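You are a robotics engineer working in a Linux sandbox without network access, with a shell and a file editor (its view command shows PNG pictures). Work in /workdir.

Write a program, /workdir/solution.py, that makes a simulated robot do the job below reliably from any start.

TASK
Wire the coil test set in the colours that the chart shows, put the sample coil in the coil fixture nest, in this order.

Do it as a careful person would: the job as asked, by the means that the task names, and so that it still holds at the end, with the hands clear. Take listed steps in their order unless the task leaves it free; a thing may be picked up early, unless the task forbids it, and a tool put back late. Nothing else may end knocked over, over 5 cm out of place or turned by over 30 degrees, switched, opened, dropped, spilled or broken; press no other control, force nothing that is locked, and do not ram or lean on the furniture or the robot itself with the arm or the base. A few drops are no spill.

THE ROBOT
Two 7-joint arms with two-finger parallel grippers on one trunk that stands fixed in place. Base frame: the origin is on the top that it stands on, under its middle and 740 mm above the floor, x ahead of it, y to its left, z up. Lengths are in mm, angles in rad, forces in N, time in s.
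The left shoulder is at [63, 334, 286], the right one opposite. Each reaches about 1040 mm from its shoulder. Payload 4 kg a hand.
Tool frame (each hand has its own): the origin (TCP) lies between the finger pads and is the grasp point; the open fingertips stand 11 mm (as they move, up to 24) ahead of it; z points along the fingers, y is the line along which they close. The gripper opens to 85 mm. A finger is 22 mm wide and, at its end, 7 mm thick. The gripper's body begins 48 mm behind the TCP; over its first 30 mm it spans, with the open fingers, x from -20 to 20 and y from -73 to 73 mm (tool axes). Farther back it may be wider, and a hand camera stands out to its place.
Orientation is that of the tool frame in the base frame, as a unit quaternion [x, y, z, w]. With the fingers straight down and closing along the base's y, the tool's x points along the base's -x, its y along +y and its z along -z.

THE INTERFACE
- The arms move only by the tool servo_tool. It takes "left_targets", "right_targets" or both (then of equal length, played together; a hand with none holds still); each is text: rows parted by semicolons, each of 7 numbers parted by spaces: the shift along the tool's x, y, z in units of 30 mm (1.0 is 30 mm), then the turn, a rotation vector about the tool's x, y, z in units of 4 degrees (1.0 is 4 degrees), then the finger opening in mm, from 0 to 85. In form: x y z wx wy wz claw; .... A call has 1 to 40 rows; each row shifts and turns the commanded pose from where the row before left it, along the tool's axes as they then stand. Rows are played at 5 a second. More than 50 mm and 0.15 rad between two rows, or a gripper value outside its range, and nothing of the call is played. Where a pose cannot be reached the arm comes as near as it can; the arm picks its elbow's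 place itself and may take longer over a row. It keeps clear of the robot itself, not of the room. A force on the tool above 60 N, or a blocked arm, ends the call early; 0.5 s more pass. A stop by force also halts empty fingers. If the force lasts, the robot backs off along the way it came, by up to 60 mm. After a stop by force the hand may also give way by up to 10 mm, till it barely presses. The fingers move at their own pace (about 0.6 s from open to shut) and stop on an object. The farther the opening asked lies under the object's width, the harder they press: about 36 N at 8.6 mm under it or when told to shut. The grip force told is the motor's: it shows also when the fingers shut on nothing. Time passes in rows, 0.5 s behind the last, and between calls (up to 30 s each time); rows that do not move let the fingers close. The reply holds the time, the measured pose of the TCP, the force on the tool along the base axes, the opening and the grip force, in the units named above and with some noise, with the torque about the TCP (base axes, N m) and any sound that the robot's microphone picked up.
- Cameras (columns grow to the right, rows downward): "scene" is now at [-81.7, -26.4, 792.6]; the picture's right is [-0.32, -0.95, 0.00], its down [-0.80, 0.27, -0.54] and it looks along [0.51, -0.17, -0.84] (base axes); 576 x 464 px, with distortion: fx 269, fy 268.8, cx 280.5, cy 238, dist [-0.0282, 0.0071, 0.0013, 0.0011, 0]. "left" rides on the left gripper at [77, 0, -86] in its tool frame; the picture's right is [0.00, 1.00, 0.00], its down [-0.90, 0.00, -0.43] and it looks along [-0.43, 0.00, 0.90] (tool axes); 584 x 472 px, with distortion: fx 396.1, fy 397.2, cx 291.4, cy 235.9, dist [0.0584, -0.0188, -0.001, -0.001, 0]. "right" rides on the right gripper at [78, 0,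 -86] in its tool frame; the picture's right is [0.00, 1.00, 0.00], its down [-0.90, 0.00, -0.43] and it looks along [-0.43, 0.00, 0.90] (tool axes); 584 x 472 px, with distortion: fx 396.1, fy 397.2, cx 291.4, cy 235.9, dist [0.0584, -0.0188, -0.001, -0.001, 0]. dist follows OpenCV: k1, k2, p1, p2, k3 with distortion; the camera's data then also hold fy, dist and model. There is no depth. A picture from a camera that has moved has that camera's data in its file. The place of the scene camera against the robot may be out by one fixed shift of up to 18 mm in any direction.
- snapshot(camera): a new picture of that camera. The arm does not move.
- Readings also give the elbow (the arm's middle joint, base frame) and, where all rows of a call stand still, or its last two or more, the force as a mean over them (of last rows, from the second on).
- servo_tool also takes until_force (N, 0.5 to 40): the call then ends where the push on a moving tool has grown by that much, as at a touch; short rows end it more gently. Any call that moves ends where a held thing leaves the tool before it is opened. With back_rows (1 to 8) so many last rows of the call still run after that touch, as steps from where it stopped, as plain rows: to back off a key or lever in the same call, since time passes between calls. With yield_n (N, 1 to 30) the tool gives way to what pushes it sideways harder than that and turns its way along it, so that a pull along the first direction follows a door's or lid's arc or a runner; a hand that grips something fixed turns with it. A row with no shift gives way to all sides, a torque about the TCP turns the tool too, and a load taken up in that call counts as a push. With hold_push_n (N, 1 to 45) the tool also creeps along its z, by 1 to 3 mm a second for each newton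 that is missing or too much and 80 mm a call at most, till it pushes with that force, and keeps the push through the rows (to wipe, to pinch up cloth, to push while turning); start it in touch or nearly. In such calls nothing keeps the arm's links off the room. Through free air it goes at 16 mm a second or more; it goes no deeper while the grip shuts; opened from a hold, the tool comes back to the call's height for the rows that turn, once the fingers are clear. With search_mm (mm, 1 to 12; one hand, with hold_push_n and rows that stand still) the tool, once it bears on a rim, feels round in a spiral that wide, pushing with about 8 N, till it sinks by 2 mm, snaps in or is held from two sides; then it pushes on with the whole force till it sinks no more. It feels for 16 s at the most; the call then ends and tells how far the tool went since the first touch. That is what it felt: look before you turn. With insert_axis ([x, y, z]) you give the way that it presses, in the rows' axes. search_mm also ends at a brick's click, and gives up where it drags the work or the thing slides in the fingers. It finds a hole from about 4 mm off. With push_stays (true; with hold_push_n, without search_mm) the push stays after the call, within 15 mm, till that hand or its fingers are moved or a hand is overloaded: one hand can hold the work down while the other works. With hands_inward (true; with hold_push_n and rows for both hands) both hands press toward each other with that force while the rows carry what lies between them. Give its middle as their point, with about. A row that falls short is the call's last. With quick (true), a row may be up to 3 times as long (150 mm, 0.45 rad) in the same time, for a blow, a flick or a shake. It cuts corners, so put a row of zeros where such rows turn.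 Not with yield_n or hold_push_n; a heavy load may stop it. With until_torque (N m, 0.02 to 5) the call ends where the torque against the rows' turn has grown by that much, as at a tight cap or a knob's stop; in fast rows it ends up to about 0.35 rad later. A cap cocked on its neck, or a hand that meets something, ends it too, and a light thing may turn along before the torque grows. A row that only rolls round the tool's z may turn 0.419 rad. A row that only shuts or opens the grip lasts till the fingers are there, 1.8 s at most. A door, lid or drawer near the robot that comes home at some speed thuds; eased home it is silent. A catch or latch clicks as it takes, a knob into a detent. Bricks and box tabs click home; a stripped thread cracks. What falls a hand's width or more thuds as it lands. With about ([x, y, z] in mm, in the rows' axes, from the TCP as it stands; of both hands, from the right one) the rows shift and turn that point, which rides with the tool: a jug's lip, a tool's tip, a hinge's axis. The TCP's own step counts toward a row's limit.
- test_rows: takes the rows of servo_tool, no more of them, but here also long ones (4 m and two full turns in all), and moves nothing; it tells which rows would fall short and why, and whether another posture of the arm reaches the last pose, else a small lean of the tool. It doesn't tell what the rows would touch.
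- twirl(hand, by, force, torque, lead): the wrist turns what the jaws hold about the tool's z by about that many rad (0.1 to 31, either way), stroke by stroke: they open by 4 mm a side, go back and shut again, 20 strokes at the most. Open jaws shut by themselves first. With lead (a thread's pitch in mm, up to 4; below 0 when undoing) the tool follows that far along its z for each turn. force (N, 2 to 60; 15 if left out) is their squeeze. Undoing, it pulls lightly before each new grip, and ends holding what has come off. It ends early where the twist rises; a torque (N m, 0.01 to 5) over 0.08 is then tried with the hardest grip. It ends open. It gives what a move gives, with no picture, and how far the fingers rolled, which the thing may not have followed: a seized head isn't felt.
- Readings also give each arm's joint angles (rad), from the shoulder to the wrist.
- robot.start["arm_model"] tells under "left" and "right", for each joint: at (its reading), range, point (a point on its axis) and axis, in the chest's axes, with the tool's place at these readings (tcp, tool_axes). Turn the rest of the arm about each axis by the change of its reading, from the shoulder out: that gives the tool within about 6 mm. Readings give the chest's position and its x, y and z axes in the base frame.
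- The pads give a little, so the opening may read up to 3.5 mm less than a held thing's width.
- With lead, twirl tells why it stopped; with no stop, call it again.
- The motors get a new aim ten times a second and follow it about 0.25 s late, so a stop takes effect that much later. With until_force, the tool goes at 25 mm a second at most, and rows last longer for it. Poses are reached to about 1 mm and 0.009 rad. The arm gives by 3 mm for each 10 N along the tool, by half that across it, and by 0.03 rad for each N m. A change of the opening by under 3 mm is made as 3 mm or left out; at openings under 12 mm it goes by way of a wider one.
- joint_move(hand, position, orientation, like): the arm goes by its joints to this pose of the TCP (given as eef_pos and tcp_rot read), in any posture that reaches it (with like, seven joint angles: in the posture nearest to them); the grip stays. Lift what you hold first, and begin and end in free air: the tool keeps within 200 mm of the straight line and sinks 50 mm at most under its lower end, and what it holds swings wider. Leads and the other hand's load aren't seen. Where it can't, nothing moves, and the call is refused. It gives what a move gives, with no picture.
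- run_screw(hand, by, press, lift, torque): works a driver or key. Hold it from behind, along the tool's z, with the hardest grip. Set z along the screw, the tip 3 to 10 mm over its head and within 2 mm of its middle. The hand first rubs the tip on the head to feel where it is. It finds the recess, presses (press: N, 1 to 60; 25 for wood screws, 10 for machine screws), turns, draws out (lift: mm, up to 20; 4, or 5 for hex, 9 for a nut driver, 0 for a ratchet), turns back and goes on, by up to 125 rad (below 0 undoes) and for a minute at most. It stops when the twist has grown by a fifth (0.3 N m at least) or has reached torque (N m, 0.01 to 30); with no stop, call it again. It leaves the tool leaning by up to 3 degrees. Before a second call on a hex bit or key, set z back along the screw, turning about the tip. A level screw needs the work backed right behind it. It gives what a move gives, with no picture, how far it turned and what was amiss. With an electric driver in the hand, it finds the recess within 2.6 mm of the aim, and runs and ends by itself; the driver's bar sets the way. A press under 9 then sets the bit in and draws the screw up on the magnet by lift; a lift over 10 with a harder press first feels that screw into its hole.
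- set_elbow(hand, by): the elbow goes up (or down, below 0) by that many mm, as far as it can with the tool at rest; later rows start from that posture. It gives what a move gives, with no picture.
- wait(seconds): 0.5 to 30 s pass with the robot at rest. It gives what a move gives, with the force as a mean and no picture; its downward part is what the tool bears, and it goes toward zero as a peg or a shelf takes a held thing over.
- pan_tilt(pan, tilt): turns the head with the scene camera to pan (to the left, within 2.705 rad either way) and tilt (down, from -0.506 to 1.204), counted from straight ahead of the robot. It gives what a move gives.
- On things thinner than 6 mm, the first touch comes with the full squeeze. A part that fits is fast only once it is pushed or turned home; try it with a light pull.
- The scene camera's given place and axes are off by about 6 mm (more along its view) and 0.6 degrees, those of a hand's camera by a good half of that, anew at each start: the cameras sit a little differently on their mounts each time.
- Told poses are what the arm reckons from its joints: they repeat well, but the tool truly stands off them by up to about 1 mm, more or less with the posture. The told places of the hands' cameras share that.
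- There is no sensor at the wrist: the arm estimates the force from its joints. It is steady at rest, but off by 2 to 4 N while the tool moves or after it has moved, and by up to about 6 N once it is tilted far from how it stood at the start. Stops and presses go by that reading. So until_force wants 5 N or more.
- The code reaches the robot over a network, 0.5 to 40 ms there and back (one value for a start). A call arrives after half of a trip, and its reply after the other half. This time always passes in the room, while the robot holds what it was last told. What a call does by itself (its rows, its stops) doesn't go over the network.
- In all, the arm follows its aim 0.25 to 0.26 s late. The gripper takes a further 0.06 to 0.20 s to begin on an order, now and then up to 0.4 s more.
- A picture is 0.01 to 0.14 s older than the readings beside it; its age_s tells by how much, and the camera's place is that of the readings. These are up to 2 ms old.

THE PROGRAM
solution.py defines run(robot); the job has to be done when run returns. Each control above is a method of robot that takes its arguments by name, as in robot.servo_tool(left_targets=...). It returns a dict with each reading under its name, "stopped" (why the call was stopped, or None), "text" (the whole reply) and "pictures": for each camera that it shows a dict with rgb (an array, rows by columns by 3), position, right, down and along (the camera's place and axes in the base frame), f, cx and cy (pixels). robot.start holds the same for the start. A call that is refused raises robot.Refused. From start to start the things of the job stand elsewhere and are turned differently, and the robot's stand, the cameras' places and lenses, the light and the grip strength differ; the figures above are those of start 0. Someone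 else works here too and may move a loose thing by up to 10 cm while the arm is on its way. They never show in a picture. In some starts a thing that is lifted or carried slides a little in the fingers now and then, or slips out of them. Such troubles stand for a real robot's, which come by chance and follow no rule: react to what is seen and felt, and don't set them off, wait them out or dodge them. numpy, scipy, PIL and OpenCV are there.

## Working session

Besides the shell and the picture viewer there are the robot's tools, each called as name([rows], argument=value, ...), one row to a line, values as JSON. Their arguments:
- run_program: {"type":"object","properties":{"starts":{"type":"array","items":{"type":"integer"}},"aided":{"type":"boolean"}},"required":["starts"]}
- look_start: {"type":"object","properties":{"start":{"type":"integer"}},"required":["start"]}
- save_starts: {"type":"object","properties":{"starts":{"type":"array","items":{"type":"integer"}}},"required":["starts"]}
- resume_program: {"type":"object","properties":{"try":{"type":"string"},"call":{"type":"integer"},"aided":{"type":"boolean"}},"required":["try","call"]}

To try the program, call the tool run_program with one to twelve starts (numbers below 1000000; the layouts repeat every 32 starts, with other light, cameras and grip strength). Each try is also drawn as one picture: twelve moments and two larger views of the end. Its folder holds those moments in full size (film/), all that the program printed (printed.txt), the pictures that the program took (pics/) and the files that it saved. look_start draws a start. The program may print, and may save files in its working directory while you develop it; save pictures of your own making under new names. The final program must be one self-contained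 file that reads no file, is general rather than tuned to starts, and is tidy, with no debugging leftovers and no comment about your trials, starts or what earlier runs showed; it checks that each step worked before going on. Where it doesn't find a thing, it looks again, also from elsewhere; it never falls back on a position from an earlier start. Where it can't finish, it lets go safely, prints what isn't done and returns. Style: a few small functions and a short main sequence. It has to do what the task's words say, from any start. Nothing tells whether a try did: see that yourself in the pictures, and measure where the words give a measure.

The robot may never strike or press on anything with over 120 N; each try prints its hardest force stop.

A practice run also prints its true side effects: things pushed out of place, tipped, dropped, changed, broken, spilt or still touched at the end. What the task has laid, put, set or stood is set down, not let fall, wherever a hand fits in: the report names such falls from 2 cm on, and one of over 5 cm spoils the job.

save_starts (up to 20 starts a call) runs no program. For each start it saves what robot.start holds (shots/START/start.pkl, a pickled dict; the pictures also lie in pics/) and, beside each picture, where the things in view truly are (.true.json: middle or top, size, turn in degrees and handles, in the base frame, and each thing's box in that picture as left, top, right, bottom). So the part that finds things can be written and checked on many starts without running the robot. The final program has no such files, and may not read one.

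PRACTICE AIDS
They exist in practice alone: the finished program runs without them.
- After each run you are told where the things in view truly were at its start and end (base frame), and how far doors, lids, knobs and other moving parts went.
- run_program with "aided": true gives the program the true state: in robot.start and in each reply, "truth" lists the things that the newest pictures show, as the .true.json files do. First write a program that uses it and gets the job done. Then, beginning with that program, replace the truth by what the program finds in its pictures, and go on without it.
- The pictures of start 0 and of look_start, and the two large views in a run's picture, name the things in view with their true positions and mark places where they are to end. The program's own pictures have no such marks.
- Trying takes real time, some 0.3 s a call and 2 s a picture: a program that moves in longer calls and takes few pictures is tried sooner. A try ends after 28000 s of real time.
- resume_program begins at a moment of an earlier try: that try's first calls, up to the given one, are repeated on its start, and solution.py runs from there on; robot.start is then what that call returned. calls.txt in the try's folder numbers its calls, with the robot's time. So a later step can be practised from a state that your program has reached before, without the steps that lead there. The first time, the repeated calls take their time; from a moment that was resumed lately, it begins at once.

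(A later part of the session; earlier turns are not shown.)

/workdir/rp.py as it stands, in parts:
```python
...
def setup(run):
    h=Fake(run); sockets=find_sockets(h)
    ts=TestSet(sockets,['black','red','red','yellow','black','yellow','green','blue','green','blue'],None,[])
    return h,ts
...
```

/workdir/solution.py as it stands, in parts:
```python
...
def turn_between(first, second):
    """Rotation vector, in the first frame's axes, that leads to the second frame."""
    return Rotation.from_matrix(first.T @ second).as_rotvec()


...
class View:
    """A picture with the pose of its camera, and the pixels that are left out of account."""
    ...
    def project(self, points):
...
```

```bash
cd /workdir; sed -n 900,1300p final_030.py
```

```text
    sockets: np.ndarray
    colours: list  # what the chart asks for at each socket
    nest: np.ndarray
    posts: list  # the places and radii of the robot's own parts that stand on the bench

    @property
    def cases(self):
        """Two corners of the box round the row of instruments."""
        return vec(self.sockets[0, 0] - 47, -0.5, 0), vec(self.sockets[-1, 0] + 47, 400, CASE_TOP)

    def seat(self, socket, gap=0.0):
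        """A plug in a socket, or so far out of it."""
        return Plug(self.colours[socket], self.sockets[socket] - (PLUG_HALF_LENGTH + gap) * INWARD, np.pi / 2)

    def pair(self, colour):
        """The two sockets of a lead, the one farther from the middle first."""
        return sorted((k for k, wanted in enumerate(self.colours) if wanted == colour),
                      key=lambda k: -abs(self.sockets[k, 0] - WORK_MIDDLE[0]))

    def under_loops(self, colours, point):
        """Whether a point is inside or under the loop that one of some leads makes once it is wired."""
        spans = (np.sort(self.sockets[self.pair(colour), 0]) for colour in colours)
        return any(left - 25 < point[0] < right + 25 and point[1] > (right - left) / 3 - 300 for left, right in spans)


@dataclass
class Sight:
    loose: list  # plugs that lie on the bench
    plugged: dict  # socket: the plug that sits in it
    coil: np.ndarray
    cables: dict  # colour: mask on BENCH

    @property
    def plugs(self):
        return self.loose + list(self.plugged.values())

    def with_ends_in(self, count):
        """The colours of the leads that have so many plugs in sockets."""
        return [colour for colour in COLOURS if sum(plug.colour == colour for plug in self.plugged.values()) == count]

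    def unplugged(self, plug):
        return replace(self, plugged={socket: other for socket, other in self.plugged.items() if other is not plug})


def study_test_set(hand):
    """Find the sockets and the nest, and read the chart."""
    sockets = find_sockets(hand)
    colours, nest, middle = None, None, vec(sockets[4:8, 0].mean(), FIXTURE_HALF_DEPTH, NEST_FLOOR)
    for x, y, z, lean in ((-50, -90, 220, 65), (-30, -130, 220, 65), (-70, -50, 240, 65), (0, -90, 260, 55)):
        if colours is None and hand.travel(Pose(vec(x, y, z), attitude(np.pi / 2, np.radians(lean)))):
            colours = chart_colours(hand.look())
    for height in (190, 240, 300):
        view = hand.look_from(middle + height * UP, middle, (60, 90, 120)) if nest is None else None
        nest = nest if view is None else fit_nest(view, middle)
    if colours is None or nest is None:
        raise Unfinished("the chart wasn't read" if colours is None else "the nest wasn't found")
    foot, pole = hand.frame.inverse()([hand.foot, np.zeros(3)])
    return TestSet(sockets, colours, nest, [(foot, ARM_FOOT_RADIUS), (pole, POLE_RADIUS)])


def plug_hull(plug, margin=0.0):
    half = PLUG_HALF_WIDTH + margin
    return plug.pose(lattice((-PLUG_HALF_LENGTH - margin, PLUG_HALF_LENGTH + margin), (-half, half), (-half, half)))


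def views_of_socket(views, test_set, socket):
    """The pictures that show the place of a socket's plug."""
    return [view for view in views if view.sees(test_set.seat(socket).at - np.outer((0, 12, 30), INWARD)).all()]


def spot_plugged(views, test_set, sockets):
    """The plugs that sit in some of the given sockets, fully or in part."""
    plugged, gaps = {}, np.arange(-2.0, 15.0)
    for socket in sockets:
        places = np.array([test_set.seat(socket, gap).at for gap in gaps])
        scores = [seated_likeness(view, test_set.colours[socket], places)
                  for view in views_of_socket(views, test_set, socket)]
        if not scores or np.mean(scores, axis=0).max() > 0.45:
            plugged[socket] = test_set.seat(socket)
    return plugged


def measure_gap(views, test_set, socket):
    """How far a socket's plug stands out from its seat; infinite if no plug is seen there."""
    gaps, views = np.arange(-2.0, 15.0), views_of_socket(views, test_set, socket)
    scores = [np.mean([edge_contrast(view, test_set.seat(socket, gap), 0.3) for view in views] or 0) for gap in gaps]
    return gaps[np.argmax(scores)] if max(scores) > 0.2 else np.inf


def cable_tops(plugged, colour, points):
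    """How high a lead would reach over some points of the bench: it sinks slowly from its sockets."""
    ends = [plug.at for plug in plugged.values() if plug.colour == colour]
    slopes = [end[2] + 8 - norm((points - end)[..., :2]) / 5 for end in ends]
    return np.max([np.full(points.shape[:-1], 2 * CABLE_RADIUS), *slopes], axis=0)


def cable_masks(views, plugged):
    """Where the leads of each colour lie, without the wide green of the floor."""
    cables, points = {}, BENCH.points()
    for colour in COLOURS:
        points[..., 2] = np.maximum(cable_tops(plugged, colour, points) - 5, BENCH.corner[2])
        inks = [np.zeros(BENCH.shape)] + [view.sample(view.inks[colour], points) for view in views]
        cables[colour] = np.any([(ink > 0.6) & (cv2.blur(ink, (35, 35)) < 0.45) for ink in inks], axis=0)
    return cables


def make_out(views, test_set, used):
    """What some pictures from above show, given the sockets that a plug was brought to."""
    views = [view.without(view.box(*test_set.cases)) for view in views]
    likeness, coil = max((spot_coil(view, STANDING) for view in views), key=lambda pair: pair[0], default=(0, None))
    if likeness < 0.55:
        coil = next((at for at in (spot_winding(view, STANDING) for view in views) if at is not None), None)
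    if coil is not None:
        views = [view.without(view.outline(coil_hull(coil, 8))) for view in views]
    plugged, loose = spot_plugged(views, test_set, used), []
    views = [view.without(np.any([view.hidden] + [view.outline(plug_hull(plug, 2)) for plug in plugged.values()], 0))
             for view in views]
    for plug in sorted((plug for view in views for plug in spot_plugs(view, LYING)), key=lambda plug: -plug.score):
        same = [other for other in loose + list(plugged.values()) if other.colour == plug.colour]
        apart = all(norm(plug.at - post) > radius for post, radius in test_set.posts)
        if apart and len(same) < 2 and all(norm(plug.at - other.at) > 20 for other in same):
            loose.append(plug)
    return Sight(loose, plugged, coil, cable_masks(views, plugged))


def cable_ink(sight, colour):
    return cv2.GaussianBlur(np.float32(grown(sight.cables[colour], 3)), (0, 0), 1.5)


def trace_cable(sight, plug):
    """Points 5 mm apart from a plug's middle along its cable, as far as that can be followed."""
    ink, heading = cable_ink(sight, plug.colour), plug.heading + np.pi
    track = list(plug.pose(lattice(range(0, -26, -5), (0,), (0,))))
    kinks, bends = lattice(np.linspace(-0.3, 0.3, 13), np.linspace(-0.15, 0.15, 9)).T[..., None]
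    turns = kinks + bends * np.arange(8)
    while len(track) < 105:
        arcs = track[-1] + np.cumsum(5 * np.stack([np.cos(heading + turns), np.sin(heading + turns), 0 * turns], -1), 1)
        scores = ink[BENCH.cells(arcs)].mean(-1) - (kinks ** 2 + 4 * bends ** 2)[:, 0]
        best = np.argmax(scores)
        if scores[best] < 0.2:
            break
        track.append(arcs[best, 0])
        heading += turns[best, 0]
    return np.array(track) * (1, 1, 0)


def cable_tracks(sight, colour):
    """The course of a loose lead from each end; where no plug is seen, as found from its straightest piece."""
    tracks = [trace_cable(sight, plug) for plug in sight.loose if plug.colour == colour]
    points = BENCH.points()[sight.cables[colour]][::20]
    points = points[(np.abs(points[:, 0]) < 400) & (points[:, 1] > BENCH_EDGE + 10) & (points[:, 1] < -10)]
    if tracks or not len(points):
        return tracks
    headings = np.radians(range(0, 180, 5))
    pieces = points[:, None, None] + [np.outer(range(-50, 51, 5), level(heading)) for heading in headings]
    scores = cable_ink(sight, colour)[BENCH.cells(pieces)].mean(-1)
    point, way = np.unravel_index(np.argmax(scores), scores.shape)
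    back, forth = (trace_cable(sight, Plug(colour, points[point], headings[way] + half)) for half in (0, np.pi))
    return [np.vstack([first[::-1], second[1:]]) for first, second in ((back, forth), (forth, back))]


def survey(hand, test_set, used):
    """Look the bench over from above, and again from elsewhere while something is missing."""
    stops = [(-300, -130), (0, -130), (300, -130)]
    stops = stops if hand.aim.at[0] < 0 else stops[::-1]
    stops += [(450, -50), (-450, -50), (430, -220), (-430, -220), (140, -60), (-170, -60), (0, -240)]
    views = []
    hand.grip(OPEN)
    for count, (x, y) in enumerate(stops, 1):
        view = hand.look_from(vec(x, y, 420), vec(x, y, 0), range(0, 360, 90 if count <= 3 else 30))
        views += [view] if view else []
        if count in (3, 5, 7, len(stops)):
            sight = make_out(views, test_set, used)
            if len(sight.plugs) == SOCKET_COUNT and sight.coil is not None:
                break
    return sight


def standing_out(hand, test_set):
    """The sockets whose plugs don't look fully seated from close by."""
    stops = np.linspace(test_set.sockets[0, 0] - 20, test_set.sockets[-1, 0] + 20, 6)
    views = [hand.look_from(vec(x, -60, 230), vec(x, -25, 30), range(0, 360, 90)) for x in stops]
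    views = [view.without(view.box(*test_set.cases)) for view in views if view]
    return {socket for socket in range(SOCKET_COUNT) if measure_gap(views, test_set, socket) > 2.5}


def look_closely(hand, point, across, distance=200.0):
    """Pictures of a point from above, from either side of it."""
    views = [hand.look_from(point + distance * (UP + side * across), point) for side in (0.27, -0.27)]
    return [view for view in views if view]


class Relief:
    """The heights of what is on the bench, without a plug that is to be taken or the loose parts of one lead."""

    def __init__(self, test_set, sight, target=None, without=None):
        self.heights = np.zeros(BENCH.shape, np.float32)
        for plug in sight.plugs:
            if plug is not target and (plug.colour != without or plug not in sight.loose):
                self.add(plug_hull(plug, 1.0), plug.at[2] + PLUG_HALF_WIDTH)
                self.add(plug.pose(lattice((-28, 33), (-3, 3), (0,))), plug.at[2] + 3)
        low, high = test_set.cases
        self.add(lattice((low[0] - 2, high[0] + 2), (low[1] - 2, high[1]), (0,)), CASE_TOP + 2)
        if sight.coil is not None:
            self.add(sight.coil + circle(COIL_RADIUS + 12, 0), COIL_HEIGHT + 5)
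        for post, radius in test_set.posts:
            self.add(post + circle(radius + 8, 0), 400.0)
        self.solids = self.heights.copy()  # all but the cables, which give way
        self.add_cables({colour: mask for colour, mask in sight.cables.items() if colour != without}, sight, target)

    @staticmethod
    def patch(points):
        mask = np.zeros(BENCH.shape, np.uint8)
        return cv2.fillConvexPoly(mask, cv2.convexHull(np.int32(BENCH.cells(points)[::-1]).T.copy()), 1) > 0

    def add(self, points, height):
        mask = self.patch(points)
        self.heights[mask] = np.maximum(self.heights[mask], height)

    def add_cables(self, cables, sight, target):
        for colour, mask in cables.items():
            shadows = np.zeros(BENCH.shape, bool)
            for plug in sight.loose:
                if plug.colour == colour:
                    mask = mask & ~self.patch(plug_hull(plug, 9.0 if colour == "black" else 5.0))
                elif colour == "black":
                    shadows |= self.patch(plug_hull(plug, 13.0))
            if colour == "black":
                mask = ndimage.binary_propagation(opened(mask, 3) & ~shadows, mask=opened(mask, 3))
            heights = cable_tops(sight.plugged, colour, BENCH.point(*np.nonzero(mask)))
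            if target:
                over = mask[BENCH.cells(target.pose(lattice(range(-14, 15), (-1, 0, 1), (0,))))].sum() > 5
                near = self.patch(plug_hull(target, 15.0))[mask]
                heights = np.maximum(heights, near * (target.at[2] + (PLUG_HALF_WIDTH if over else -5)))
            self.heights[mask] = np.maximum(self.heights[mask], heights)

    def room(self, points, cables=True):
        """How far the points can sink before one of them touches something."""
        return np.min(points[..., 2] - (self.heights if cables else self.solids)[BENCH.cells(points)], axis=-1)

    def clearance(self):
        """How far each spot of the work area is from anything, up to 30 mm; tall things count as wider."""
        taken = (self.heights > 0) | grown(self.heights > 35, 65) | ~self.patch(lattice(*np.transpose(WORK_AREA)))
        return np.minimum(ndimage.distance_transform_edt(~taken) * BENCH.step, 30.0)


# ---------------------------------------------------------------- choosing grasps

HOVER = 60 * UP  # from here the fingers come down on a thing
CARRY_Z = 88.0  # the hand carries a plug at this height
STAND_OFF = PIN_LENGTH + 9  # from this far out a plug feels for its socket
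HANG_Z = 590.0  # a lead that is held at this height hangs clear of all on the bench
DROOP = 45.0  # how far a hanging lead stands out behind its plug
LAID_LENGTH = 410.0  # how far along the bench a lead reaches from a socket
PEEL_Y = -190.0  # leads are lifted this far from the instruments
CABLE_OPENING = 18.0
RESTART_COST = 3.5  # a grasp that costs more than this is worse than laying the lead out anew
THREADING_COST = 2.5  # for taking hold of a lead inside another's loop
PLUG_SIDE = lattice(range(-13, 14, 2), (0,), (-3, -1.5, 0, 1.5, 3))


@dataclass
class Grasp:
    cost: float
    tool: Pose = None
    opening: float = None
    held: Pose = None  # the plug in tool axes, once the fingers are shut


@cache
def sweep_points(opening, width):
    """Points on the hand, close together where the fingertips sweep as they shut on a width."""
    reach, across = tip_reach(width), np.arange(width / 2 + 2.5, opening / 2 + FINGER_THICKNESS + 1.6, 1.5)
    tips = lattice(np.arange(-12, 13, 3), np.r_[across, -across], (reach,))
    edges = lattice((-12, 12), np.r_[across, -across], (reach - 4, reach - 8, reach - 13))
    return np.vstack([tips, edges, hand_points(opening)])


def as_held(tool, plug):
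    """A plug's pose in tool axes once the fingers have shut on it."""
    local = tool.inverse() @ plug.pose
    axis = local.axes[:, 0] * (1, 0, 1) / norm(local.axes[:, 0] * (1, 0, 1))
    across = vec(0, np.sign(local.axes[1, 1]), 0)
    return Pose(local.at * (1, 0, 1), np.column_stack([axis, across, np.cross(axis, across)]))


def tool_at(plug, held, roll=0.0):
    """The tool pose that puts the held plug so, rolled about its pin."""
    return plug.pose @ Pose(np.zeros(3), turn((roll, 0, 0))) @ held.inverse()


def between(poses, count=3):
    """The poses after the first, with some more on the way from each to the next."""
    return [start.toward(end, k / count) for start, end in zip(poses, poses[1:]) for k in range(1, count + 1)]


def carry_path(start, goal):
    """Tool poses that lead from the bench up, across and down to a goal."""
    first, last = (pose.at_height(CARRY_Z) for pose in (start, goal - 40 * INWARD))
    return [first, *between([first, last], 4), goal - 12 * INWARD, goal]


def landing_spot(relief, start):
    """A free spot for the end of a lead that is laid out from a place, past the middle of the bench."""
    free, side = relief.clearance(), np.sign(WORK_MIDDLE[0] - start[0])

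    def crowding(spot):
        line = spot + side * lattice(range(-70, 31, 5), (0,), (0,))
        return abs(spot[1] - WORK_MIDDLE[1]) / 8 - free[BENCH.cells(line)].mean()
    return min((vec(start[0] + side * LAID_LENGTH, y, 0) for y in range(-90, -201, -10)), key=crowding)


def lift_places(start, far_end, threaded):
    """Where to lift a lead to, the best first: over its far part, or straight up where that is through a loop."""
    return [vec(start[0] + share * (far_end[0] - start[0]), PEEL_Y, 0)
            for share in ((0.0, 0.1, 0.2, 0.3) if threaded else (0.7, 0.5, 0.3))]


def hanging_poses(hand, held, places, low):
    """The best tool poses, with their costs, in which the held lead hangs over a place and that lead to a low pose."""
    ways, turns = [], np.radians(lattice((0, 45, -45, 90, -90, 135, -135), (0, 20, 40, 60)))
    for (rank, place), (turned, pitch) in product(enumerate(places), turns):
        heading = heading_of((low @ held).axes[:, 0]) + turned
        pose = tool_at(Plug("", place + HANG_Z * UP + DROOP * np.cos(pitch) * level(heading), heading, pitch), held)
        strain = hand.plan(low, *between([low, pose]))[0]
        ways.append((0.7 * rank + abs(pitch - 0.5) + 0.3 * abs(turned) + strain, pose))
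    return sorted(ways, key=lambda way: way[0])[:14]


def hang_path(hand, held, first, places, spot, last):
    """Tool poses that lift the held lead till it hangs free over a spot, to be laid out from there to a last pose."""
    best, nearer = (np.inf, None), np.sign(last.at[0] - spot[0]) * lattice((0, 50, 100, 150), (0,), (0,))
    for (rise, lifted), (fall, moved) in product(hanging_poses(hand, held, places, first),
                                                 hanging_poses(hand, held, spot + nearer, last)):
        if rise + fall < best[0]:
            path = [first, *between([first, lifted, moved])]
            cost = rise + fall + hand.plan(*path, *between([moved, last]))[0]
            best = (cost, path) if cost < best[0] else best
    return best[1]


def plan_insertion(hand, relief, seat, held, start):
    """The cost and the tool pose of the best way to seat a plug that is held at `start`."""
    best = np.inf, None
    for roll in np.radians([0, 12, -12, 24, -24, 30, -30, 36, -36]):
        tool = tool_at(seat, held, roll)
        if 1.5 * abs(roll) < best[0] and relief.room(tool(hand_points(24.0)), cables=False) > 1:
            cost = 1.5 * abs(roll) + hand.plan(start, *carry_path(start, tool - STAND_OFF * INWARD), tool)[0]
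            best = (cost, tool) if cost < best[0] else best
    return best


def fit_fingers(relief, plug, axes, skew):
    """The best place for the fingers on a plug with the tool's axes given."""
    best, reach = Grasp(np.inf), tip_reach(2 * PLUG_HALF_WIDTH)
    least = 2 * PLUG_HALF_WIDTH / np.cos(skew) + 2 * FINGER_HALF_WIDTH * np.tan(abs(skew))
    for (spare, narrow), along in product(((13, 0.0), (7, 0.3), (4, 1.0)), (-4, -8, 0, -12, 4, 8)):
        opening = float(round(least + spare))
        pad = Pose(plug.pose((along, 0, 0)), axes) @ Pose(vec(0, 0, 5 - reach), np.eye(3))
        rise = max(1.2 - relief.room(pad(sweep_points(opening, 2 * PLUG_HALF_WIDTH))), -1.0)
        tool = pad + rise * UP
        sides = [tool.inverse()(plug.pose(PLUG_SIDE + (0, side * PLUG_HALF_WIDTH, 0))) for side in (-1, 1)]
        cover = min(np.mean((np.abs(side[:, 0]) < FINGER_HALF_WIDTH) & (side[:, 2] < reach)) for side in sides)
        cost = narrow + 0.03 * abs(along + 4) + 12 * max(0.55 - cover, 0) ** 2 / 0.55
        if cover > 0.2 and cost < best.cost:
            best = Grasp(cost, tool, opening, as_held(tool, plug))
    return best


def attitudes():
    """Ways to hold the hand to a plug, the plainest first: cost, lean, roll, skew and flip."""
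    angles = product(range(0, 51, 10), (0, 12, -12, 18, -18, 33, -33), (0, 18, -18, 35, -35))
    return sorted((0.012 * abs(lean - 10) + 0.06 * abs(roll) + 0.05 * abs(skew), *np.radians([lean, roll, skew]), flip)
                  for lean, roll, skew in angles for flip in (False, True))


def plan_grasp(hand, relief, plug, seat=None, pull=0.0):
    """The best grasp on a plug; with a seat given, one that also leads there after a pull away from the sockets."""
    best = Grasp(np.inf)
    for prior, lean, roll, skew, flipped in attitudes():
        axes = attitude(plug.heading + skew, lean, roll, flipped)
        if prior >= best.cost or hand.plan(Pose(plug.at - 18 * axes[:, 2], axes))[0] + prior >= best.cost:
            continue
        grasp = fit_fingers(relief, plug, axes, skew)
        if grasp.cost + prior < best.cost:
            onward = (plan_insertion(hand, relief, seat, grasp.held, grasp.tool - pull * INWARD)[0] if seat
                      else hand.plan(grasp.tool + HOVER, grasp.tool)[0])
            grasp.cost += prior + onward
            best = grasp if grasp.cost < best.cost else best
    return best


def cable_grasps(hand, relief, track):
    """The best way to pinch a cable at each point of its track: cost, index, tool pose, and the cable in tool axes."""
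    for k in range(10, min(len(track) - 3, 60), 2):
        heading, ways = heading_of(track[k - 2] - track[k + 2]), []
        for lean, roll, flipped in product((0, 20, -20, 40, -40), (0, 20, -20), (False, True)):
            axes = attitude(heading, np.radians(lean), np.radians(roll), flipped)
            tips = np.vstack([finger_sections(2 * CABLE_RADIUS, side)[0] for side in (-1, 1)]) @ axes.T
            lowest = tips[tips[:, 2] < tips[:, 2].min() + 4].mean(0)
            tool = Pose(track[k] - (lowest[0], lowest[1], tips[:, 2].min() - 0.3), axes)
```

```bash
cd /workdir; sed -n '1300,$p' final_030.py; wc final_030.py
```

```text
            tool = Pose(track[k] - (lowest[0], lowest[1], tips[:, 2].min() - 0.3), axes)
            if track[k, 1] > BENCH_EDGE and relief.room(tool(sweep_points(CABLE_OPENING, 8.0))) > -1.5:
                ways.append((k / 15 + abs(lean) / 40 + abs(roll) / 15 + hand.plan(tool + HOVER, tool)[0], tool))
        cost, tool = min(ways, key=lambda way: way[0], default=(np.inf, None))
        if cost < np.inf:
            yield cost, k, tool, tool.inverse() @ Plug("", track[k] + CABLE_RADIUS * UP, heading).pose


def plan_hoist(hand, test_set, sight, colour, skip):
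    """Tool poses that pinch a lead by its cable, lift it free and lay it along the middle of the bench, or None.

    So many of the best places to pinch it are passed over as `skip` says.
    """
    relief, wired = Relief(test_set, sight, without=colour), sight.with_ends_in(2)
    ways = [(cost + THREADING_COST * test_set.under_loops(wired, track[k]), k, tool, held, track)
            for track in cable_tracks(sight, colour) for cost, k, tool, held in cable_grasps(hand, relief, track)]
    for _, k, tool, held, track in sorted(ways, key=lambda way: way[0])[min(skip, len(ways) // 2):][:15]:
        side = 1 if (tool @ held).axes[0, 0] > 0 else -1
        end = WORK_MIDDLE[0] + side * max(230 - 5 * k, 30)
        spot = landing_spot(relief, vec(end, 0, 0))
        last = tool_at(Plug("", vec(end, spot[1], 12), heading_of((side, 0))), held)
        places = lift_places(track[k], track[-1], test_set.under_loops(wired, track[k]))
        path = hang_path(hand, held, tool.at_height(CARRY_Z), places, spot, last.at_height(CARRY_Z))
        if path and hand.plan(last)[0] < np.inf and relief.room(last(hand_points(CABLE_OPENING))) > 0:
            return tool, path, [last.at_height(CARRY_Z), last]
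    return None


def plan_rake(hand, relief, track):
    """Tool poses for the start and the end of a stroke of the shut fingers that draws a cable off the instruments."""
    best, points = (np.inf, None), hand_points(SHUT)
    choices = product(range(8, len(track) - 8, 2), (10, 7, 5), (15, 25), (100, 50), (False, True))
    for k, behind, roll, length, flipped in choices:
        axes = attitude(0.0, 0.0, np.radians(roll), flipped)
        edge = vec(0, -np.sign(axes[1, 1]) * FINGER_THICKNESS, tip_reach(SHUT))
        start = Pose(track[k] + (0, behind, 0.3) - axes @ edge, axes)
        end, cost = start - length * INWARD, k / 20 + 10 / behind + 50 / length
        if cost < best[0] and track[k, 1] > -110 and relief.room(start(points)) > 0:
            if min(relief.room(pose(points)) for pose in between([start, end], 20)) > -2 * CABLE_RADIUS:
                cost += hand.plan(start + HOVER, start, end)[0]
                best = (cost, (start, end)) if cost < best[0] else best
    return best[1]


# ---------------------------------------------------------------- handling plugs

# What the shut fingers read on a plug's faces, on its faces or across its corners, and on a cable.
FACE_WIDTHS, PLUG_WIDTHS, CABLE_WIDTHS = (11.0, 14.8), (11.0, 19.5), (1.0, 9.0)
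PLUG_FLANKS = lattice(range(-14, 7, 2), range(-11, 12), (0,))
SEATING_PUSH, BINDING_PUSH, HARDEST_PUSH = 14.0, 27.0, 40.0
PULL = 33.0  # how far a plug is drawn to get it out of its socket


def come_down(hand, tool, opening):
    """Lower the fingers to a pose, feeling for what is under them; True if they got near it."""
    hover = tool + HOVER
    if not hand.travel(hover, hand.plan(hover, tool)[1]):
        return False
    hand.grip(opening)
    slant = UP if opening == SHUT else UP - tool.axes[2, 1] * tool.axes[:, 1]  # open fingers move along their pads
    if hand.move(tool + 26 * slant / slant[2]):
        hand.aim = hand.pose
        if not hand.move(tool, until_force=8):
            hand.move(hand.aim + 1.5 * UP)
    return norm(hand.pose.at - tool.at) < 5


def pinch(hand, tool, opening, widths):
    """Come down on a thing and shut the fingers; True if they hold something of the right width."""
    if come_down(hand, tool, opening) and widths[0] < hand.grip(SHUT) < widths[1]:
        return True
    let_go(hand, opening)
    return False


def let_go(hand, opening):
    """Open the fingers, draw them back along themselves and lift the hand."""
    hand.grip(opening)
    clear = hand.aim - 20 * hand.aim.axes[:, 2]
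    hand.move(clear, clear + 58 * UP, step=15)


def same_plug(plug, plugs):
    """The same plug as found in other pictures, or None."""
    return next((other for other in plugs if other.colour == plug.colour and norm(other.at - plug.at) < 20), None)


def draw_clear(hand, relief, plug):
    """Draw the held plug back from under what lies over its front, so that this doesn't ride along on the pin."""
    if relief.heights[BENCH.cells(plug.pose(PLUG_FRONT))].any():
        steps = (hand.aim + 2 * UP - back * level(plug.heading) for back in (10, 20, 30, 40))
        way = list(takewhile(lambda pose: relief.room(pose(hand_points(13.0))) > -2 * CABLE_RADIUS, steps))
        if way:
            hand.move(*way, until_force=8)


def take_plug(hand, test_set, sight, plug, seat, restarts):
    """Look at a plug from close by and take it; its pose in tool axes, or None.

    The more often its lead was laid out anew, the poorer a grasp will do.
    """
    views = look_closely(hand, plug.at, level(plug.heading + np.pi / 2))
    near = make_out(views, test_set, sight.plugged)
    if same_plug(plug, near.loose) is None:
        return None
    others = [same_plug(other, near.loose) or other for other in sight.loose if other is not plug]
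    plug = fit_plug(views, same_plug(plug, near.loose))
    relief = Relief(test_set, Sight([plug] + others, sight.plugged, sight.coil if near.coil is None else near.coil,
                                    near.cables), plug)
    grasp = plan_grasp(hand, relief, plug, seat)
    crowded = relief.heights[BENCH.cells(plug.pose(PLUG_FLANKS))].any()  # a wide grip may then hold a cable as well
    widths = FACE_WIDTHS if crowded and restarts < 2 else PLUG_WIDTHS
    if grasp.cost > RESTART_COST + 1.5 * restarts + 1 or not pinch(hand, grasp.tool, grasp.opening, widths):
        return None
    draw_clear(hand, relief, plug)
    return grasp.held


def unplug(hand, relief, plug, seat):
    """Pull a plug out of its socket, with a grasp that leads to a seat; its pose in tool axes, or None."""
    grasp = plan_grasp(hand, relief, plug, seat, PULL + 3)
    if grasp.cost == np.inf or not pinch(hand, grasp.tool, grasp.opening, PLUG_WIDTHS):
        return None
    hand.move(hand.aim - PULL * INWARD, step=4)
    return grasp.held


def hang_free(hand, path):
    """Lift the held lead along a path; where it catches on something, go back. True if it hangs free."""
    if hand.move(*path, until_force=10):
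        return True
    passed = np.argmin([norm(pose.at - hand.aim.at) for pose in path])
    hand.move(*path[:max(passed, 1)][::-1], step=20)
    return False


def rocking(hand, aim, socket):
    """Poses that rock the held plug about its socket, the way that it can turn between the fingers."""
    lever = hand.pose.at - socket
    turns = [turn(angle * aim.axes[:, 1]) for angle in (0.11, -0.11)]
    return [Pose(aim.at + rock @ lever - lever, rock @ aim.axes) for rock in turns]


def press_home(hand, axes, socket, rest):
    """Push a plug whose pin is in its socket, step by step, straight and free of side loads; True if it snapped in.

    `axes` are the tool's with the plug straight, `rest` is the force that the hand read in free air.
    """
    snapped = hand.heard("snap")
    for _ in range(18):
        load, tips = hand.force - rest, hand.pose(finger_sections(hand.width, 1)[0])
        if -load[1] > (SEATING_PUSH if snapped else HARDEST_PUSH) or tips[:, 1].max() > 0:
            break
        straight = hand.aim.axes @ turn(0.7 * turn_between(hand.pose.axes, axes))
        aim = Pose(hand.aim.at + 3.5 * INWARD + load * (0.3, 0, 0.3), straight)
        moved = hand.move(*(rocking(hand, aim, socket) if -load[1] > BINDING_PUSH else []), aim, step=8)
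        snapped = snapped or hand.heard("snap")
        if not moved:
            break
    hand.move(Pose(hand.pose.at, axes))
    return snapped


def insert(hand, goal):
    """From in front of the socket, feel for it with the held plug; True once the pin is in."""
    before = hand.pose
    for search in (6, 11):
        hand.play([[0] * 6 + [SHUT]] * 10, hold_push_n=12, search_mm=search,
                  insert_axis=(INWARD @ hand.aim.axes).tolist())
        hand.aim = hand.pose
        if hand.heard("snap") or "sank" in (hand.reading["stopped"] or "") or hand.pose.at[1] > goal.at[1] - 8:
            return True
        hand.move(hand.aim - 18 * INWARD, before, step=10)
    return False


def lay_down(hand, relief, held):
    """Lay the held plug on a free spot near by and let go of it."""
    plug, free = hand.aim @ held, relief.clearance()
    spots = [Plug("", plug.at * (1, 1, 0) + shift, heading_of(plug.axes[:, 0]))
             for shift in lattice(range(-150, 151, 15), range(-150, 61, 15), (PLUG_HALF_WIDTH + 1,))]
    spots.sort(key=lambda spot: norm(spot.at - plug.at) / 12 - free[BENCH.cells(spot.pose(PLUG_LINE))].min())
    for tool in (tool_at(spot, held) for spot in spots[:60]):
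        if relief.room(tool(hand_points(24.0))) > -4 and hand.plan(hand.aim, tool)[0] < np.inf:
            hand.move(tool.at_height(max(hand.aim.at[2], 50)), until_force=12)
            break
    hand.move(hand.aim - ((hand.aim @ held).at[2] - PLUG_HALF_WIDTH - 1) * UP, until_force=7)
    let_go(hand, 24.0)


def plug_in(hand, test_set, relief, held, socket, places):
    """Take the held plug to its socket; True if it went home.

    With places to lift it to, the whole lead is first taken up and laid out on top of the others.
    """
    _, goal = plan_insertion(hand, relief, test_set.seat(socket), held, hand.aim)
    way = goal and carry_path(hand.aim, goal - STAND_OFF * INWARD)
    if way and places:
        spot = landing_spot(relief, test_set.sockets[socket])
        path = hang_path(hand, held, way[0], places, spot, way[-3])
        if path:
            way = way[-3:] if hang_free(hand, path) else None
    if way:
        carried, rest = hand.move(*way, until_force=12), hand.force
        if carried and hand.width > PLUG_WIDTHS[0] and insert(hand, goal):
            snapped = press_home(hand, goal.axes, test_set.sockets[socket], rest)
            if snapped or hand.pose.at[1] > goal.at[1] - 9:
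                let_go(hand, 24.0)
                return snapped
            hand.move(hand.aim - 25 * INWARD, step=10)
    if hand.width > PLUG_WIDTHS[0]:
        lay_down(hand, relief, held)
    else:
        let_go(hand, 24.0)
    return False


def press_again(hand, test_set, sight, socket):
    """Push home a plug that sits in its socket, from behind its shoulders if that can be done.

    Returns whether a plug was seen or felt there.
    """
    views = look_closely(hand, test_set.seat(socket, 15).at, vec(1, 0, 0))
    gap = measure_gap([view.without(view.box(*test_set.cases)) for view in views], test_set, socket)
    relief = Relief(test_set, sight.unplugged(sight.plugged[socket]))
    for back in (23, 4):
        grasp = plan_grasp(hand, relief, test_set.seat(socket, back + (4 if gap == np.inf else gap)))
        if grasp.cost < np.inf and pinch(hand, grasp.tool, grasp.opening, (CABLE_WIDTHS[0], 20.0)):
            press_home(hand, grasp.tool.axes, test_set.sockets[socket], hand.force * INWARD)
            let_go(hand, 24.0)
            return True
    return gap < np.inf


def hoist(hand, tool, path, descent):
    """Pinch a cable, lift its lead free and lay it down again."""
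    if pinch(hand, tool, CABLE_OPENING, CABLE_WIDTHS):
        if not (hang_free(hand, path) and hand.move(*descent, until_force=9)):
            hand.move(hand.aim.at_height(descent[-1].at[2]), until_force=9)
        let_go(hand, CABLE_OPENING)


def rake(hand, start, end):
    """Make a stroke over the bench with the shut fingers."""
    if come_down(hand, start, SHUT):
        hand.move(end, until_force=12)
    let_go(hand, SHUT)


def lay_out_anew(hand, test_set, sight, colour, restarts):
    """Move a loose lead by its cable, or rake it off the instruments where it lies against them."""
    plan = plan_hoist(hand, test_set, sight, colour, 2 * restarts)
    if plan:
        return hoist(hand, *plan)
    strokes = (plan_rake(hand, Relief(test_set, sight, without=colour), track) for track in cable_tracks(sight, colour))
    stroke = next(filter(None, strokes), None)
    if stroke:
        rake(hand, *stroke)


# ---------------------------------------------------------------- wiring

MOST_RESTARTS = 6


@dataclass(eq=False)
class Job:
    """A plug to be taken to a socket. A restart lays a lead out anew: from its seated plug, or else by its cable."""
    cost: float
    colour: str
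    plug: Plug
    socket: int
    restart: bool = False


def restarts_of(colour, setbacks):
    return sum(job.restart and job.colour == colour for job in setbacks)


def lead_jobs(hand, test_set, sight, colour, setbacks):
    """The ways to get on with one lead, given the jobs that were restarts or failed."""
    restarts, pair = restarts_of(colour, setbacks), test_set.pair(colour)
    seated = next((sight.plugged[socket] for socket in pair if socket in sight.plugged), None)
    jobs = [Job(RESTART_COST + 1.5 * restarts, colour, seated, pair[restarts % 2], restart=True)]
    socket = next(socket for socket in pair if socket not in sight.plugged)
    failed = list(takewhile(lambda job: not job.restart, [job for job in setbacks[::-1] if job.colour == colour]))
    for plug in sight.loose:
        if plug.colour == colour:
            cost = plan_grasp(hand, Relief(test_set, sight, plug), plug, test_set.seat(socket)).cost
            cost = min(cost, 2.0 if seated else 3.0)  # what seems shut in from afar is still worth a close look
            cost += sum(1.8 for job in failed if norm(job.plug.at - plug.at) < 150)
            jobs.append(Job(cost, colour, plug, socket))
    return jobs


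def urgency(sight, colour):
    """How much it matters to take a lead early: seated plugs would shut it in, or it lies near the bench's edge."""
    lanes = [plug.at[1] for plug in sight.loose if plug.colour == colour] or [0.0]
    return np.clip(max(lanes) / 120 + 0.9, 0, 0.8) + (min(lanes) < BENCH_EDGE + 22)


def next_job(hand, test_set, sight, setbacks):
    """Finish a lead that is begun; else begin one so that the loops will shut in as few plugs as can be."""
    wired, begun = sight.with_ends_in(2), sight.with_ends_in(1)
    jobs = {colour: lead_jobs(hand, test_set, sight, colour, setbacks) for colour in begun or sight.with_ends_in(0)}

    def cost(job, earlier):
        if job.restart or begun:
            return job.cost
        return job.cost * 0.75 ** len(earlier) + THREADING_COST * test_set.under_loops([*wired, *earlier], job.plug.at)

    def trouble(order):
        return sum(min(cost(job, order[:k]) for job in jobs[colour]) + k * urgency(sight, colour)
                   for k, colour in enumerate(order))
    return min(jobs[min(permutations(jobs), key=trouble)[0]], key=lambda job: cost(job, ()))


def do_job(hand, test_set, sight, job, restarts):
    """Returns whether a plug was taken to the job's socket, and whether it went home."""
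    if job.plug is None:
        lay_out_anew(hand, test_set, sight, job.colour, restarts)
        return False, False
    ends = [plug.at for plug in sight.loose if plug.colour == job.colour and plug is not job.plug]
    far_end = ends[0] if ends else trace_cable(sight, job.plug)[-1]
    sight, seat = sight.unplugged(job.plug), test_set.seat(job.socket)
    relief = Relief(test_set, sight, without=job.colour)
    if job.restart:
        held, places = unplug(hand, relief, job.plug, seat), lift_places(job.plug.at, far_end, False)
    else:
        held = take_plug(hand, test_set, sight, job.plug, seat, restarts)
        threaded = test_set.under_loops(sight.with_ends_in(2), job.plug.at)
        places = lift_places(job.plug.at, far_end, threaded) if job.colour in sight.with_ends_in(0) else None
    return held is not None, held is not None and plug_in(hand, test_set, relief, held, job.socket, places)


def wire(hand, test_set):
    """Put all plugs into their sockets, and see that they are home; returns the last sight of the bench."""
    setbacks, presses = [], np.zeros(SOCKET_COUNT, int)
    used, home = set(), set()  # the sockets that may hold a plug, and those where it was pushed home
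    for _ in range(60):
        sight = survey(hand, test_set, used)
        used = set(sight.plugged)
        home &= used
        if len(home) == SOCKET_COUNT:
            home -= {socket for socket in standing_out(hand, test_set) if presses[socket] < 3}
            if len(home) == SOCKET_COUNT:
                return sight
        if home != used:
            presses[list(used - home)] += 1
            used = home = home | {socket for socket in used - home if press_again(hand, test_set, sight, socket)}
            continue
        job = next_job(hand, test_set, sight, setbacks)
        restarts = restarts_of(job.colour, setbacks)
        if restarts > MOST_RESTARTS:
            break
        taken, seated = do_job(hand, test_set, sight, job, restarts)
        setbacks += [job] if job.restart or not seated else []
        if taken:
            used, presses[job.socket] = used | {job.socket}, 0
            home = home | {job.socket} if seated else home - {job.socket}
    raise Unfinished(f"{SOCKET_COUNT - len(home)} plugs aren't in their sockets")


# ---------------------------------------------------------------- the coil

COIL_WIDTHS, COIL_OPENING = (29.0, 38.0), 52.0
COIL_GRIP = 40.0  # the grasp point's height over the coil's feet
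# Shifts (mm) and turns (degrees) with which the coil is tried in the nest.
NEST_TRIES = [(0, 0, 0), (0, 0, 6), (0, 0, -6), (2.5, 0, 0), (-2.5, 0, 0), (0, 2.5, 0), (0, -2.5, 0),
              (0, 0, 12), (0, 0, -12), *lattice((-2.5, 2.5), (-2.5, 2.5), (0,))]


def measure_coil(hand, guess):
    """The coil's pose from close by, on the bench or on the instruments; None if it isn't near the guess."""
    views = look_closely(hand, guess + COIL_MIDDLE, INWARD, 190.0)
    planes = [(view, Grid.flat(guess - 130, guess + 130, z, 2.0)) for view in views for z in (0.0, NEST_FLOOR)]
    places = [at for likeness, at in starmap(spot_coil, planes) if likeness > 0.5]
    if places:
        return fit_coil(views, max(places, key=lambda at: sum(coil_likeness(view, at) for view in views)))
    return fit_lying_coil(views, [at for at in starmap(spot_winding, planes) if at is not None])


def quarter_turns(pose, pivot):
    return [Pose(pivot, turn(quarter * np.pi / 2 * UP)) @ (pose - pivot) for quarter in range(4)]


def coil_path(tool, goal):
    """Tool poses that lift the coil well over the nest's rim and carry it to a goal."""
    first, last = (pose.at_height(NEST_RIM + 35 + COIL_GRIP) for pose in (tool, goal))
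    return [first, *between([first, last])]


def plan_coil_move(hand, relief, coil, targets):
    """The tool poses that take the coil by its top or its plate and set it down in one of some poses, or None."""
    def room(pose):
        return min(relief.room(pose(hand_points(opening))) for opening in (COIL_OPENING, 35.0))

    best = np.inf, None
    for lean, back, heading, flipped in product(range(0, 161, 10), (0, 11), range(0, 360, 15), (False, True)):
        axes = attitude(np.radians(heading), np.radians(lean), 0.0, flipped)
        held = Pose((COIL_GRIP if lean < 90 else COIL_PLATE) * UP - back * axes[:, 2], axes)
        tool = coil @ held
        cost = lean / 30 + back / 3 + max(4 - room(tool), 0) / 2
        if cost >= best[0] or room(tool) < 0.5 or cost + hand.plan(tool)[0] >= best[0]:
            continue
        for goal in (target @ held for target in targets):
            total = (cost + norm(turn_between(tool.axes, goal.axes)) / 3
                     + hand.plan(tool + HOVER, tool, *coil_path(tool, goal), goal)[0])
            if total < best[0] and wrist_in_front(goal) and room(goal) > 0.5:
                best = total, (tool, goal)
    return best[1]


def plan_stopover(hand, relief, coil):
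    """A move that stands the coil on a free spot, or else lays it there so that it can be stood up; or None."""
    middle, free = coil(COIL_MIDDLE) * (1, 1, 0), relief.clearance()
    spots = sorted(lattice(range(-400, 401, 40), range(-240, -59, 40), (0,)),
                   key=lambda spot: norm(spot - middle) + 0.8 * norm(spot - WORK_MIDDLE) - 30 * free[BENCH.cells(spot)])
    upright = [pose for spot in spots[:3] for pose in quarter_turns(Pose(spot, np.eye(3)), spot)]
    lying = (pose for spot in spots[:3] for pose in quarter_turns(coil + (spot - middle), spot))
    detours = (plan_coil_move(hand, relief, coil, [pose])
               for pose in lying if plan_coil_move(hand, relief, pose, upright))
    return plan_coil_move(hand, relief, coil, upright) or next(filter(None, detours), None)


def has_slid(hand, first_view, coil):
    """Whether the held coil has moved in the fingers since a picture showed it in a pose."""
    outline = first_view.outline(coil(coil_hull(np.zeros(3), 1.0))) & ~first_view.hidden
    pattern = (first_view.slopes * outline[..., None])[30:-30, 30:-30]
    scores = cv2.matchTemplate(hand.look().slopes, pattern, cv2.TM_CCORR)
    return norm(np.subtract(np.unravel_index(np.argmax(scores), scores.shape), 30)) > 7


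def set_down(hand, tool):
    """Lower the held coil till it bears; True if that is no higher than planned."""
    if hand.move(tool + 16 * UP, until_force=8):
        hand.aim = hand.pose
        hand.move(tool - 10 * UP, step=3, until_force=6)
    hand.move(hand.pose)
    return hand.pose.at[2] < tool.at[2] + 1.9


def seat_coil(hand, nest, coil, tool, goal):
    """Take the held coil into the nest; where it slides in the fingers or won't go down, put it back."""
    way, first_view = coil_path(tool, goal), hand.look()
    for x, y, angle in NEST_TRIES if hand.move(*way, until_force=12) else ():
        if has_slid(hand, first_view, coil):
            break
        if set_down(hand, Pose(nest + (x, y, 0), turn(np.radians(angle) * UP)) @ (goal - nest)):
            return True
        hand.move(hand.aim + 8 * UP)
    if hand.width > COIL_WIDTHS[0]:
        hand.move(hand.aim.at_height(way[0].at[2]), way[0], until_force=12)
        set_down(hand, tool)
    return False


def move_coil(hand, test_set, relief, coil):
    """Take the coil to the nest if it stands on the bench, else to a free spot; True if it went down in the nest."""
    nest, stands = test_set.nest, coil.at[2] == 0 and coil.axes[2, 2] > 0.99
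    direct = stands and plan_coil_move(hand, relief, coil, quarter_turns(Pose(nest, np.eye(3)), nest))
    move = direct or plan_stopover(hand, relief, coil)
    if move is None:
        raise Unfinished("no grasp was found on it")
    if not pinch(hand, move[0], COIL_OPENING, COIL_WIDTHS):
        return False
    seated = direct and seat_coil(hand, nest, coil, *move)
    if not direct and hand.move(*coil_path(*move), until_force=12):
        set_down(hand, move[1])
    let_go(hand, COIL_OPENING)
    return seated


def place_coil(hand, test_set, sight):
    """Put the coil in the nest, and see that it stands there."""
    guess, seated = sight.coil, False
    for _ in range(12):
        hand.grip(OPEN)
        coil = None if guess is None else measure_coil(hand, guess)
        if coil is None:
            sight = survey(hand, test_set, sight.plugged)
            guess = test_set.nest if sight.coil is None else sight.coil
        elif seated and norm(coil(COIL_MIDDLE) - COIL_MIDDLE - test_set.nest) < 4:
            return
        else:
            seated = move_coil(hand, test_set, Relief(test_set, replace(sight, coil=None)), coil)
            guess = test_set.nest if seated else hand.aim((0, 0, 20)) * (1, 1, 0)
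    raise Unfinished("it wasn't found" if coil is None else "it wouldn't go in")


# ---------------------------------------------------------------- the job

def release(hand):
    """Lower whatever the hand still holds till it bears, and let go of it."""
    if hand.claw == SHUT:
        hand.aim = hand.pose
        hand.move(hand.aim.at_height(20.0), until_force=7)
        let_go(hand, min(hand.width + 14, OPEN))


def run(robot):
    hand, undone = None, "the test set isn't wired and the coil isn't in its nest"
    try:
        frame = find_layout(robot)
        hand, spare = (Hand(robot, side, frame) for side in ("right", "left")[::1 if frame.axes[0, 0] > 0 else -1])
        park(spare)
        test_set = study_test_set(hand)
        sight = wire(hand, test_set)
        undone = "the coil isn't in its nest"
        place_coil(hand, test_set, sight)
        print("The test set is wired and the coil is in its nest.")
    except (Unfinished, robot.Refused) as reason:
        print(f"Not done: {undone} ({reason}).")
        if hand:
            release(hand)
 1814 11432 89434 final_030.py
```

```bash
cd /workdir; cat rp4.py; cat > rp5.py <<'E'
from rp import *
import solution
orig=solution.fit_sockets
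last={}
def spy(hand,sightings,places):
    r=orig(hand,sightings,places); last['s']=list(sightings); last['r']=r; last['m']=hand.mount; return r
solution.fit_sockets=spy
for st in sys.argv[1:]:
    run=glob.glob('runs/030_start*%s*'%st)[0]
    h,ts=setup(run)
    row,sockets,miss=last['r']
    print(st,miss,h.mount.at,np.degrees(turn_between(np.eye(3),h.mount.axes)),ts.sockets[:,0]-ts.sockets[0,0],ts.sockets[0,2])
    prev=None
    for cam,pic,i,px in last['s']:
        v=View(pic,cam@last['m'])
        if pic is not prev: print('  cam',cam.at,pic['f'],pic.get('age_s')); prev=pic
        print('      ',i,px,(v.project(row(sockets[i]))-px).round(2))
E
python3 rp5.py 1004 1000
```

```text
from rp import *
import solution
from multiprocessing import Pool
cv2.setNumThreads(1)
orig=solution.fit_sockets
def spy(hand,sightings,places):
    out=orig(hand,sightings,places); global LAST; LAST=(sightings,out); return out
solution.fit_sockets=spy
def one(a):
    run,dy=a
    try:
        h=Fake(run); h.frame=h.frame+dy*h.frame.axes[:,1]; y0=h.frame.at[1]; s=find_sockets(h)
    except Exception as e: return run,dy,'FAIL %r'%e
    b=h.frame(s); y=np.abs(b[:,1]); ey=y-np.round(y/50)*50; x=np.sort(b[:,0]); ref=vec(155,205,315,365,461,507,553,599,695,745)
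    if b[0,0]>b[-1,0]: x=np.sort(1000-b[:,0])
    ex=x-ref; ex-=np.round(ex.mean()/50)*50
    return run,dy,(h.k,len(LAST[0]),len(LAST[1][1]),abs(y0-h.frame.at[1]),np.abs(ex).max(),np.abs(ey).max(),abs(s[0,2]-30.5))
if __name__=='__main__':
    runs=sorted(glob.glob('runs/030_start*')+glob.glob('runs/029_start*')+glob.glob('runs/024_start*')+glob.glob('runs/022_start*'))
    jobs=[(r,0) for r in runs]+[(r,d) for r in runs[-24:] for d in (-22,22)]
    res=Pool(4).map(one,jobs)
    for r in res:
        if isinstance(r[2],str) or r[2][0]>9 or r[2][2]!=10 or max(r[2][4:])>1.1 or r[2][1]<33: print(r[0][5:],r[1],r[2] if isinstance(r[2],str) else np.array(r[2]))
    A=np.array([r[2] for r in res if not isinstance(r[2],str)]); print(len(res),len(A),A.min(0),A.mean(0),A.max(0))
1004 0.18129130636108926 [-1.5  1.1  2.5] [0.2 0.4 0.2] [  0.   49.8 159.3 209.3 305.  350.8 396.6 442.5 538.7 588.6] 32.827857008258995
  cam [  -0.5 -261.6  231.1] 396.1 0.027
       0 [ 90.7 236.1] [ 0.2 -0.1]
       1 [ 30.7 236.2] [ 0.2 -0.1]
       2 [255.4 235.7] [0.4 0.1]
       3 [202.8 235.9] [0.4 0. ]
       4 [471.1 235.4] [0.1 0.1]
       5 [360.2 235.5] [0.3 0.2]
       6 [307.8 235.6] [0.3 0.2]
       7 [530.2 235.1] [0.1 0.1]
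  cam [   0.  -179.5  116.9] 396.1 0.039
       3 [149.2 238.6] [1.1 0.2]
       5 [399.  238.2] [0.5 0.3]
       6 [316.1 238.4] [0.7 0.2]
       2 [233.2 238.5] [1.  0.2]
  cam [-208.3 -262.   223.7] 396.1 0.038
       7 [230.  250.3] [-0.1 -0. ]
       4 [170.5 263.6] [-0.3 -0. ]
       5 [ 45.1 291.5] [-0.3 -0.1]
       8 [402.2 211.7] [-0.3  0.2]
       9 [350.7 223.3] [-0.3  0.1]
  cam [ 240.  -261.6  229.9] 396.1 0.024
       1 [308.1 236. ] [-0.1 -0.6]
       3 [476.2 235.2] [-0.2 -0.2]
       0 [365.2 235.8] [-0.2 -0.5]
       2 [530.4 234.9] [-0.5 -0.1]
  cam [ -0.1 -73.4 205.4] 396.1 0.026
       5 [414.9 266.6] [-1.2 -0.2]
       6 [322.1 266.3] [-1.4  0.1]
       2 [229.6 266.1] [-1.4  0.3]
       3 [135.7 266.1] [-1.9  0.5]
  cam [ 104.9 -104.5  191.4] 396.1 0.032
       6 [276.  252.4] [-0.   0.1]
       2 [213.5 211.6] [ 0.1 -0. ]
       3 [134.1 159.9] [ 0.1 -0.2]
       4 [408.9 339.3] [0.1 0.6]
       5 [326.9 285.7] [-0.   0.2]
  cam [-105.6 -105.6  191.8] 396.1 0.052
       5 [415.1 183.7] [ 0.1 -0.2]
       6 [343.7 229.8] [0.  0.1]
       2 [286.  267.1] [0.2 0.2]
       3 [238.2 298. ] [0.1 0.6]
  cam [-242.6 -161.7  183. ] 396.1 0.052
       8 [337.3 229.6] [ 0.1 -0.7]
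       9 [272.  257.5] [ 0.  -0.8]
  cam [ 199.2 -148.8  192. ] 396.1 0.045
       3 [499.3 249.7] [ 0.1 -0.5]
       0 [334.7 250.3] [ 0.  -0.7]
       1 [250.1 250.7] [-0.  -0.7]
1000 0.11685104065736596 [ 1.2 -0.2  0.5] [-0.3 -0.2 -0.4] [  0.   50.  159.9 209.9 305.9 351.8 397.7 443.7 539.8 589.8] 30.82147323008538
  cam [  -0.8 -261.   230.4] 396.1 0.039
       0 [534.9 218.7] [-0.  -0.1]
       1 [472.8 218.7] [0.1 0. ]
       2 [356.6 218.6] [0. 0.]
       3 [301.9 218.5] [ 0. -0.]
       4 [247.1 218.4] [ 0.1 -0.1]
       5 [192.1 218.1] [ 0.1 -0. ]
       6 [ 75.3 217.6] [-0.1 -0.1]
  cam [  -0.5 -179.7  115.9] 396.1 0.026
       2 [396.8 220.8] [0.1 0.4]
       3 [307.2 220.5] [0.2 0.3]
       4 [217.8 220. ] [0.3 0.3]
       5 [127.2 219.4] [0.4 0.3]
  cam [-210.8 -261.   223.2] 396.1 0.032
       7 [402.6 196.4] [-0.1  0.1]
       8 [347.9 207.8] [-0.1  0.1]
       0 [220.2 234. ] [0.  0.1]
       1 [157.5 246.8] [-0.   0.1]
       2 [ 25.3 273.4] [-0.1  0.2]
  cam [ 241.1 -261.7  229.8] 396.1 0.048
       4 [538.2 219.8] [0.1 0.2]
       5 [481.2 219.6] [0.2 0.2]
       6 [364.9 218.8] [0.1 0.2]
       9 [305.5 218.4] [-0.   0.1]
  cam [  0.6 -72.9 204.5] 396.1 0.037
       2 [407.1 226.4] [0.1 0.3]
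       3 [311.1 226.1] [-0.   0.3]
       4 [215.3 225.6] [-0.   0.3]
       5 [118.2 225. ] [0.  0.3]
  cam [ 105.7 -104.6  192. ] 396.1 0.021
       2 [347.2 265.8] [ 0.  -0.3]
       3 [296.1 228.9] [-0.1 -0.3]
       4 [233.1 183.5] [-0.1 -0.4]
       5 [152.6 125.2] [-0.1 -0.3]
  cam [-105.5 -106.5  191.8] 396.1 0.044
       2 [380.6 165.8] [-0.1 -0.1]
       3 [311.5 214.5] [-0.2 -0.2]
       4 [255.9 253.4] [-0.1 -0.2]
       5 [209.9 285.7] [-0.2 -0.2]
  cam [-242.8 -162.6  183.5] 396.1 0.041
       7 [332.5 207.2] [-0.  -0.3]
       8 [262.7 234.9] [-0.  -0.3]
  cam [ 199.7 -149.7  191.6] 396.1 0.021
       5 [501.1 224.8] [-0.3 -0.2]
       6 [327.6 224.4] [-0.  -0.4]
       9 [238.8 223.9] [ 0.  -0.4]
```

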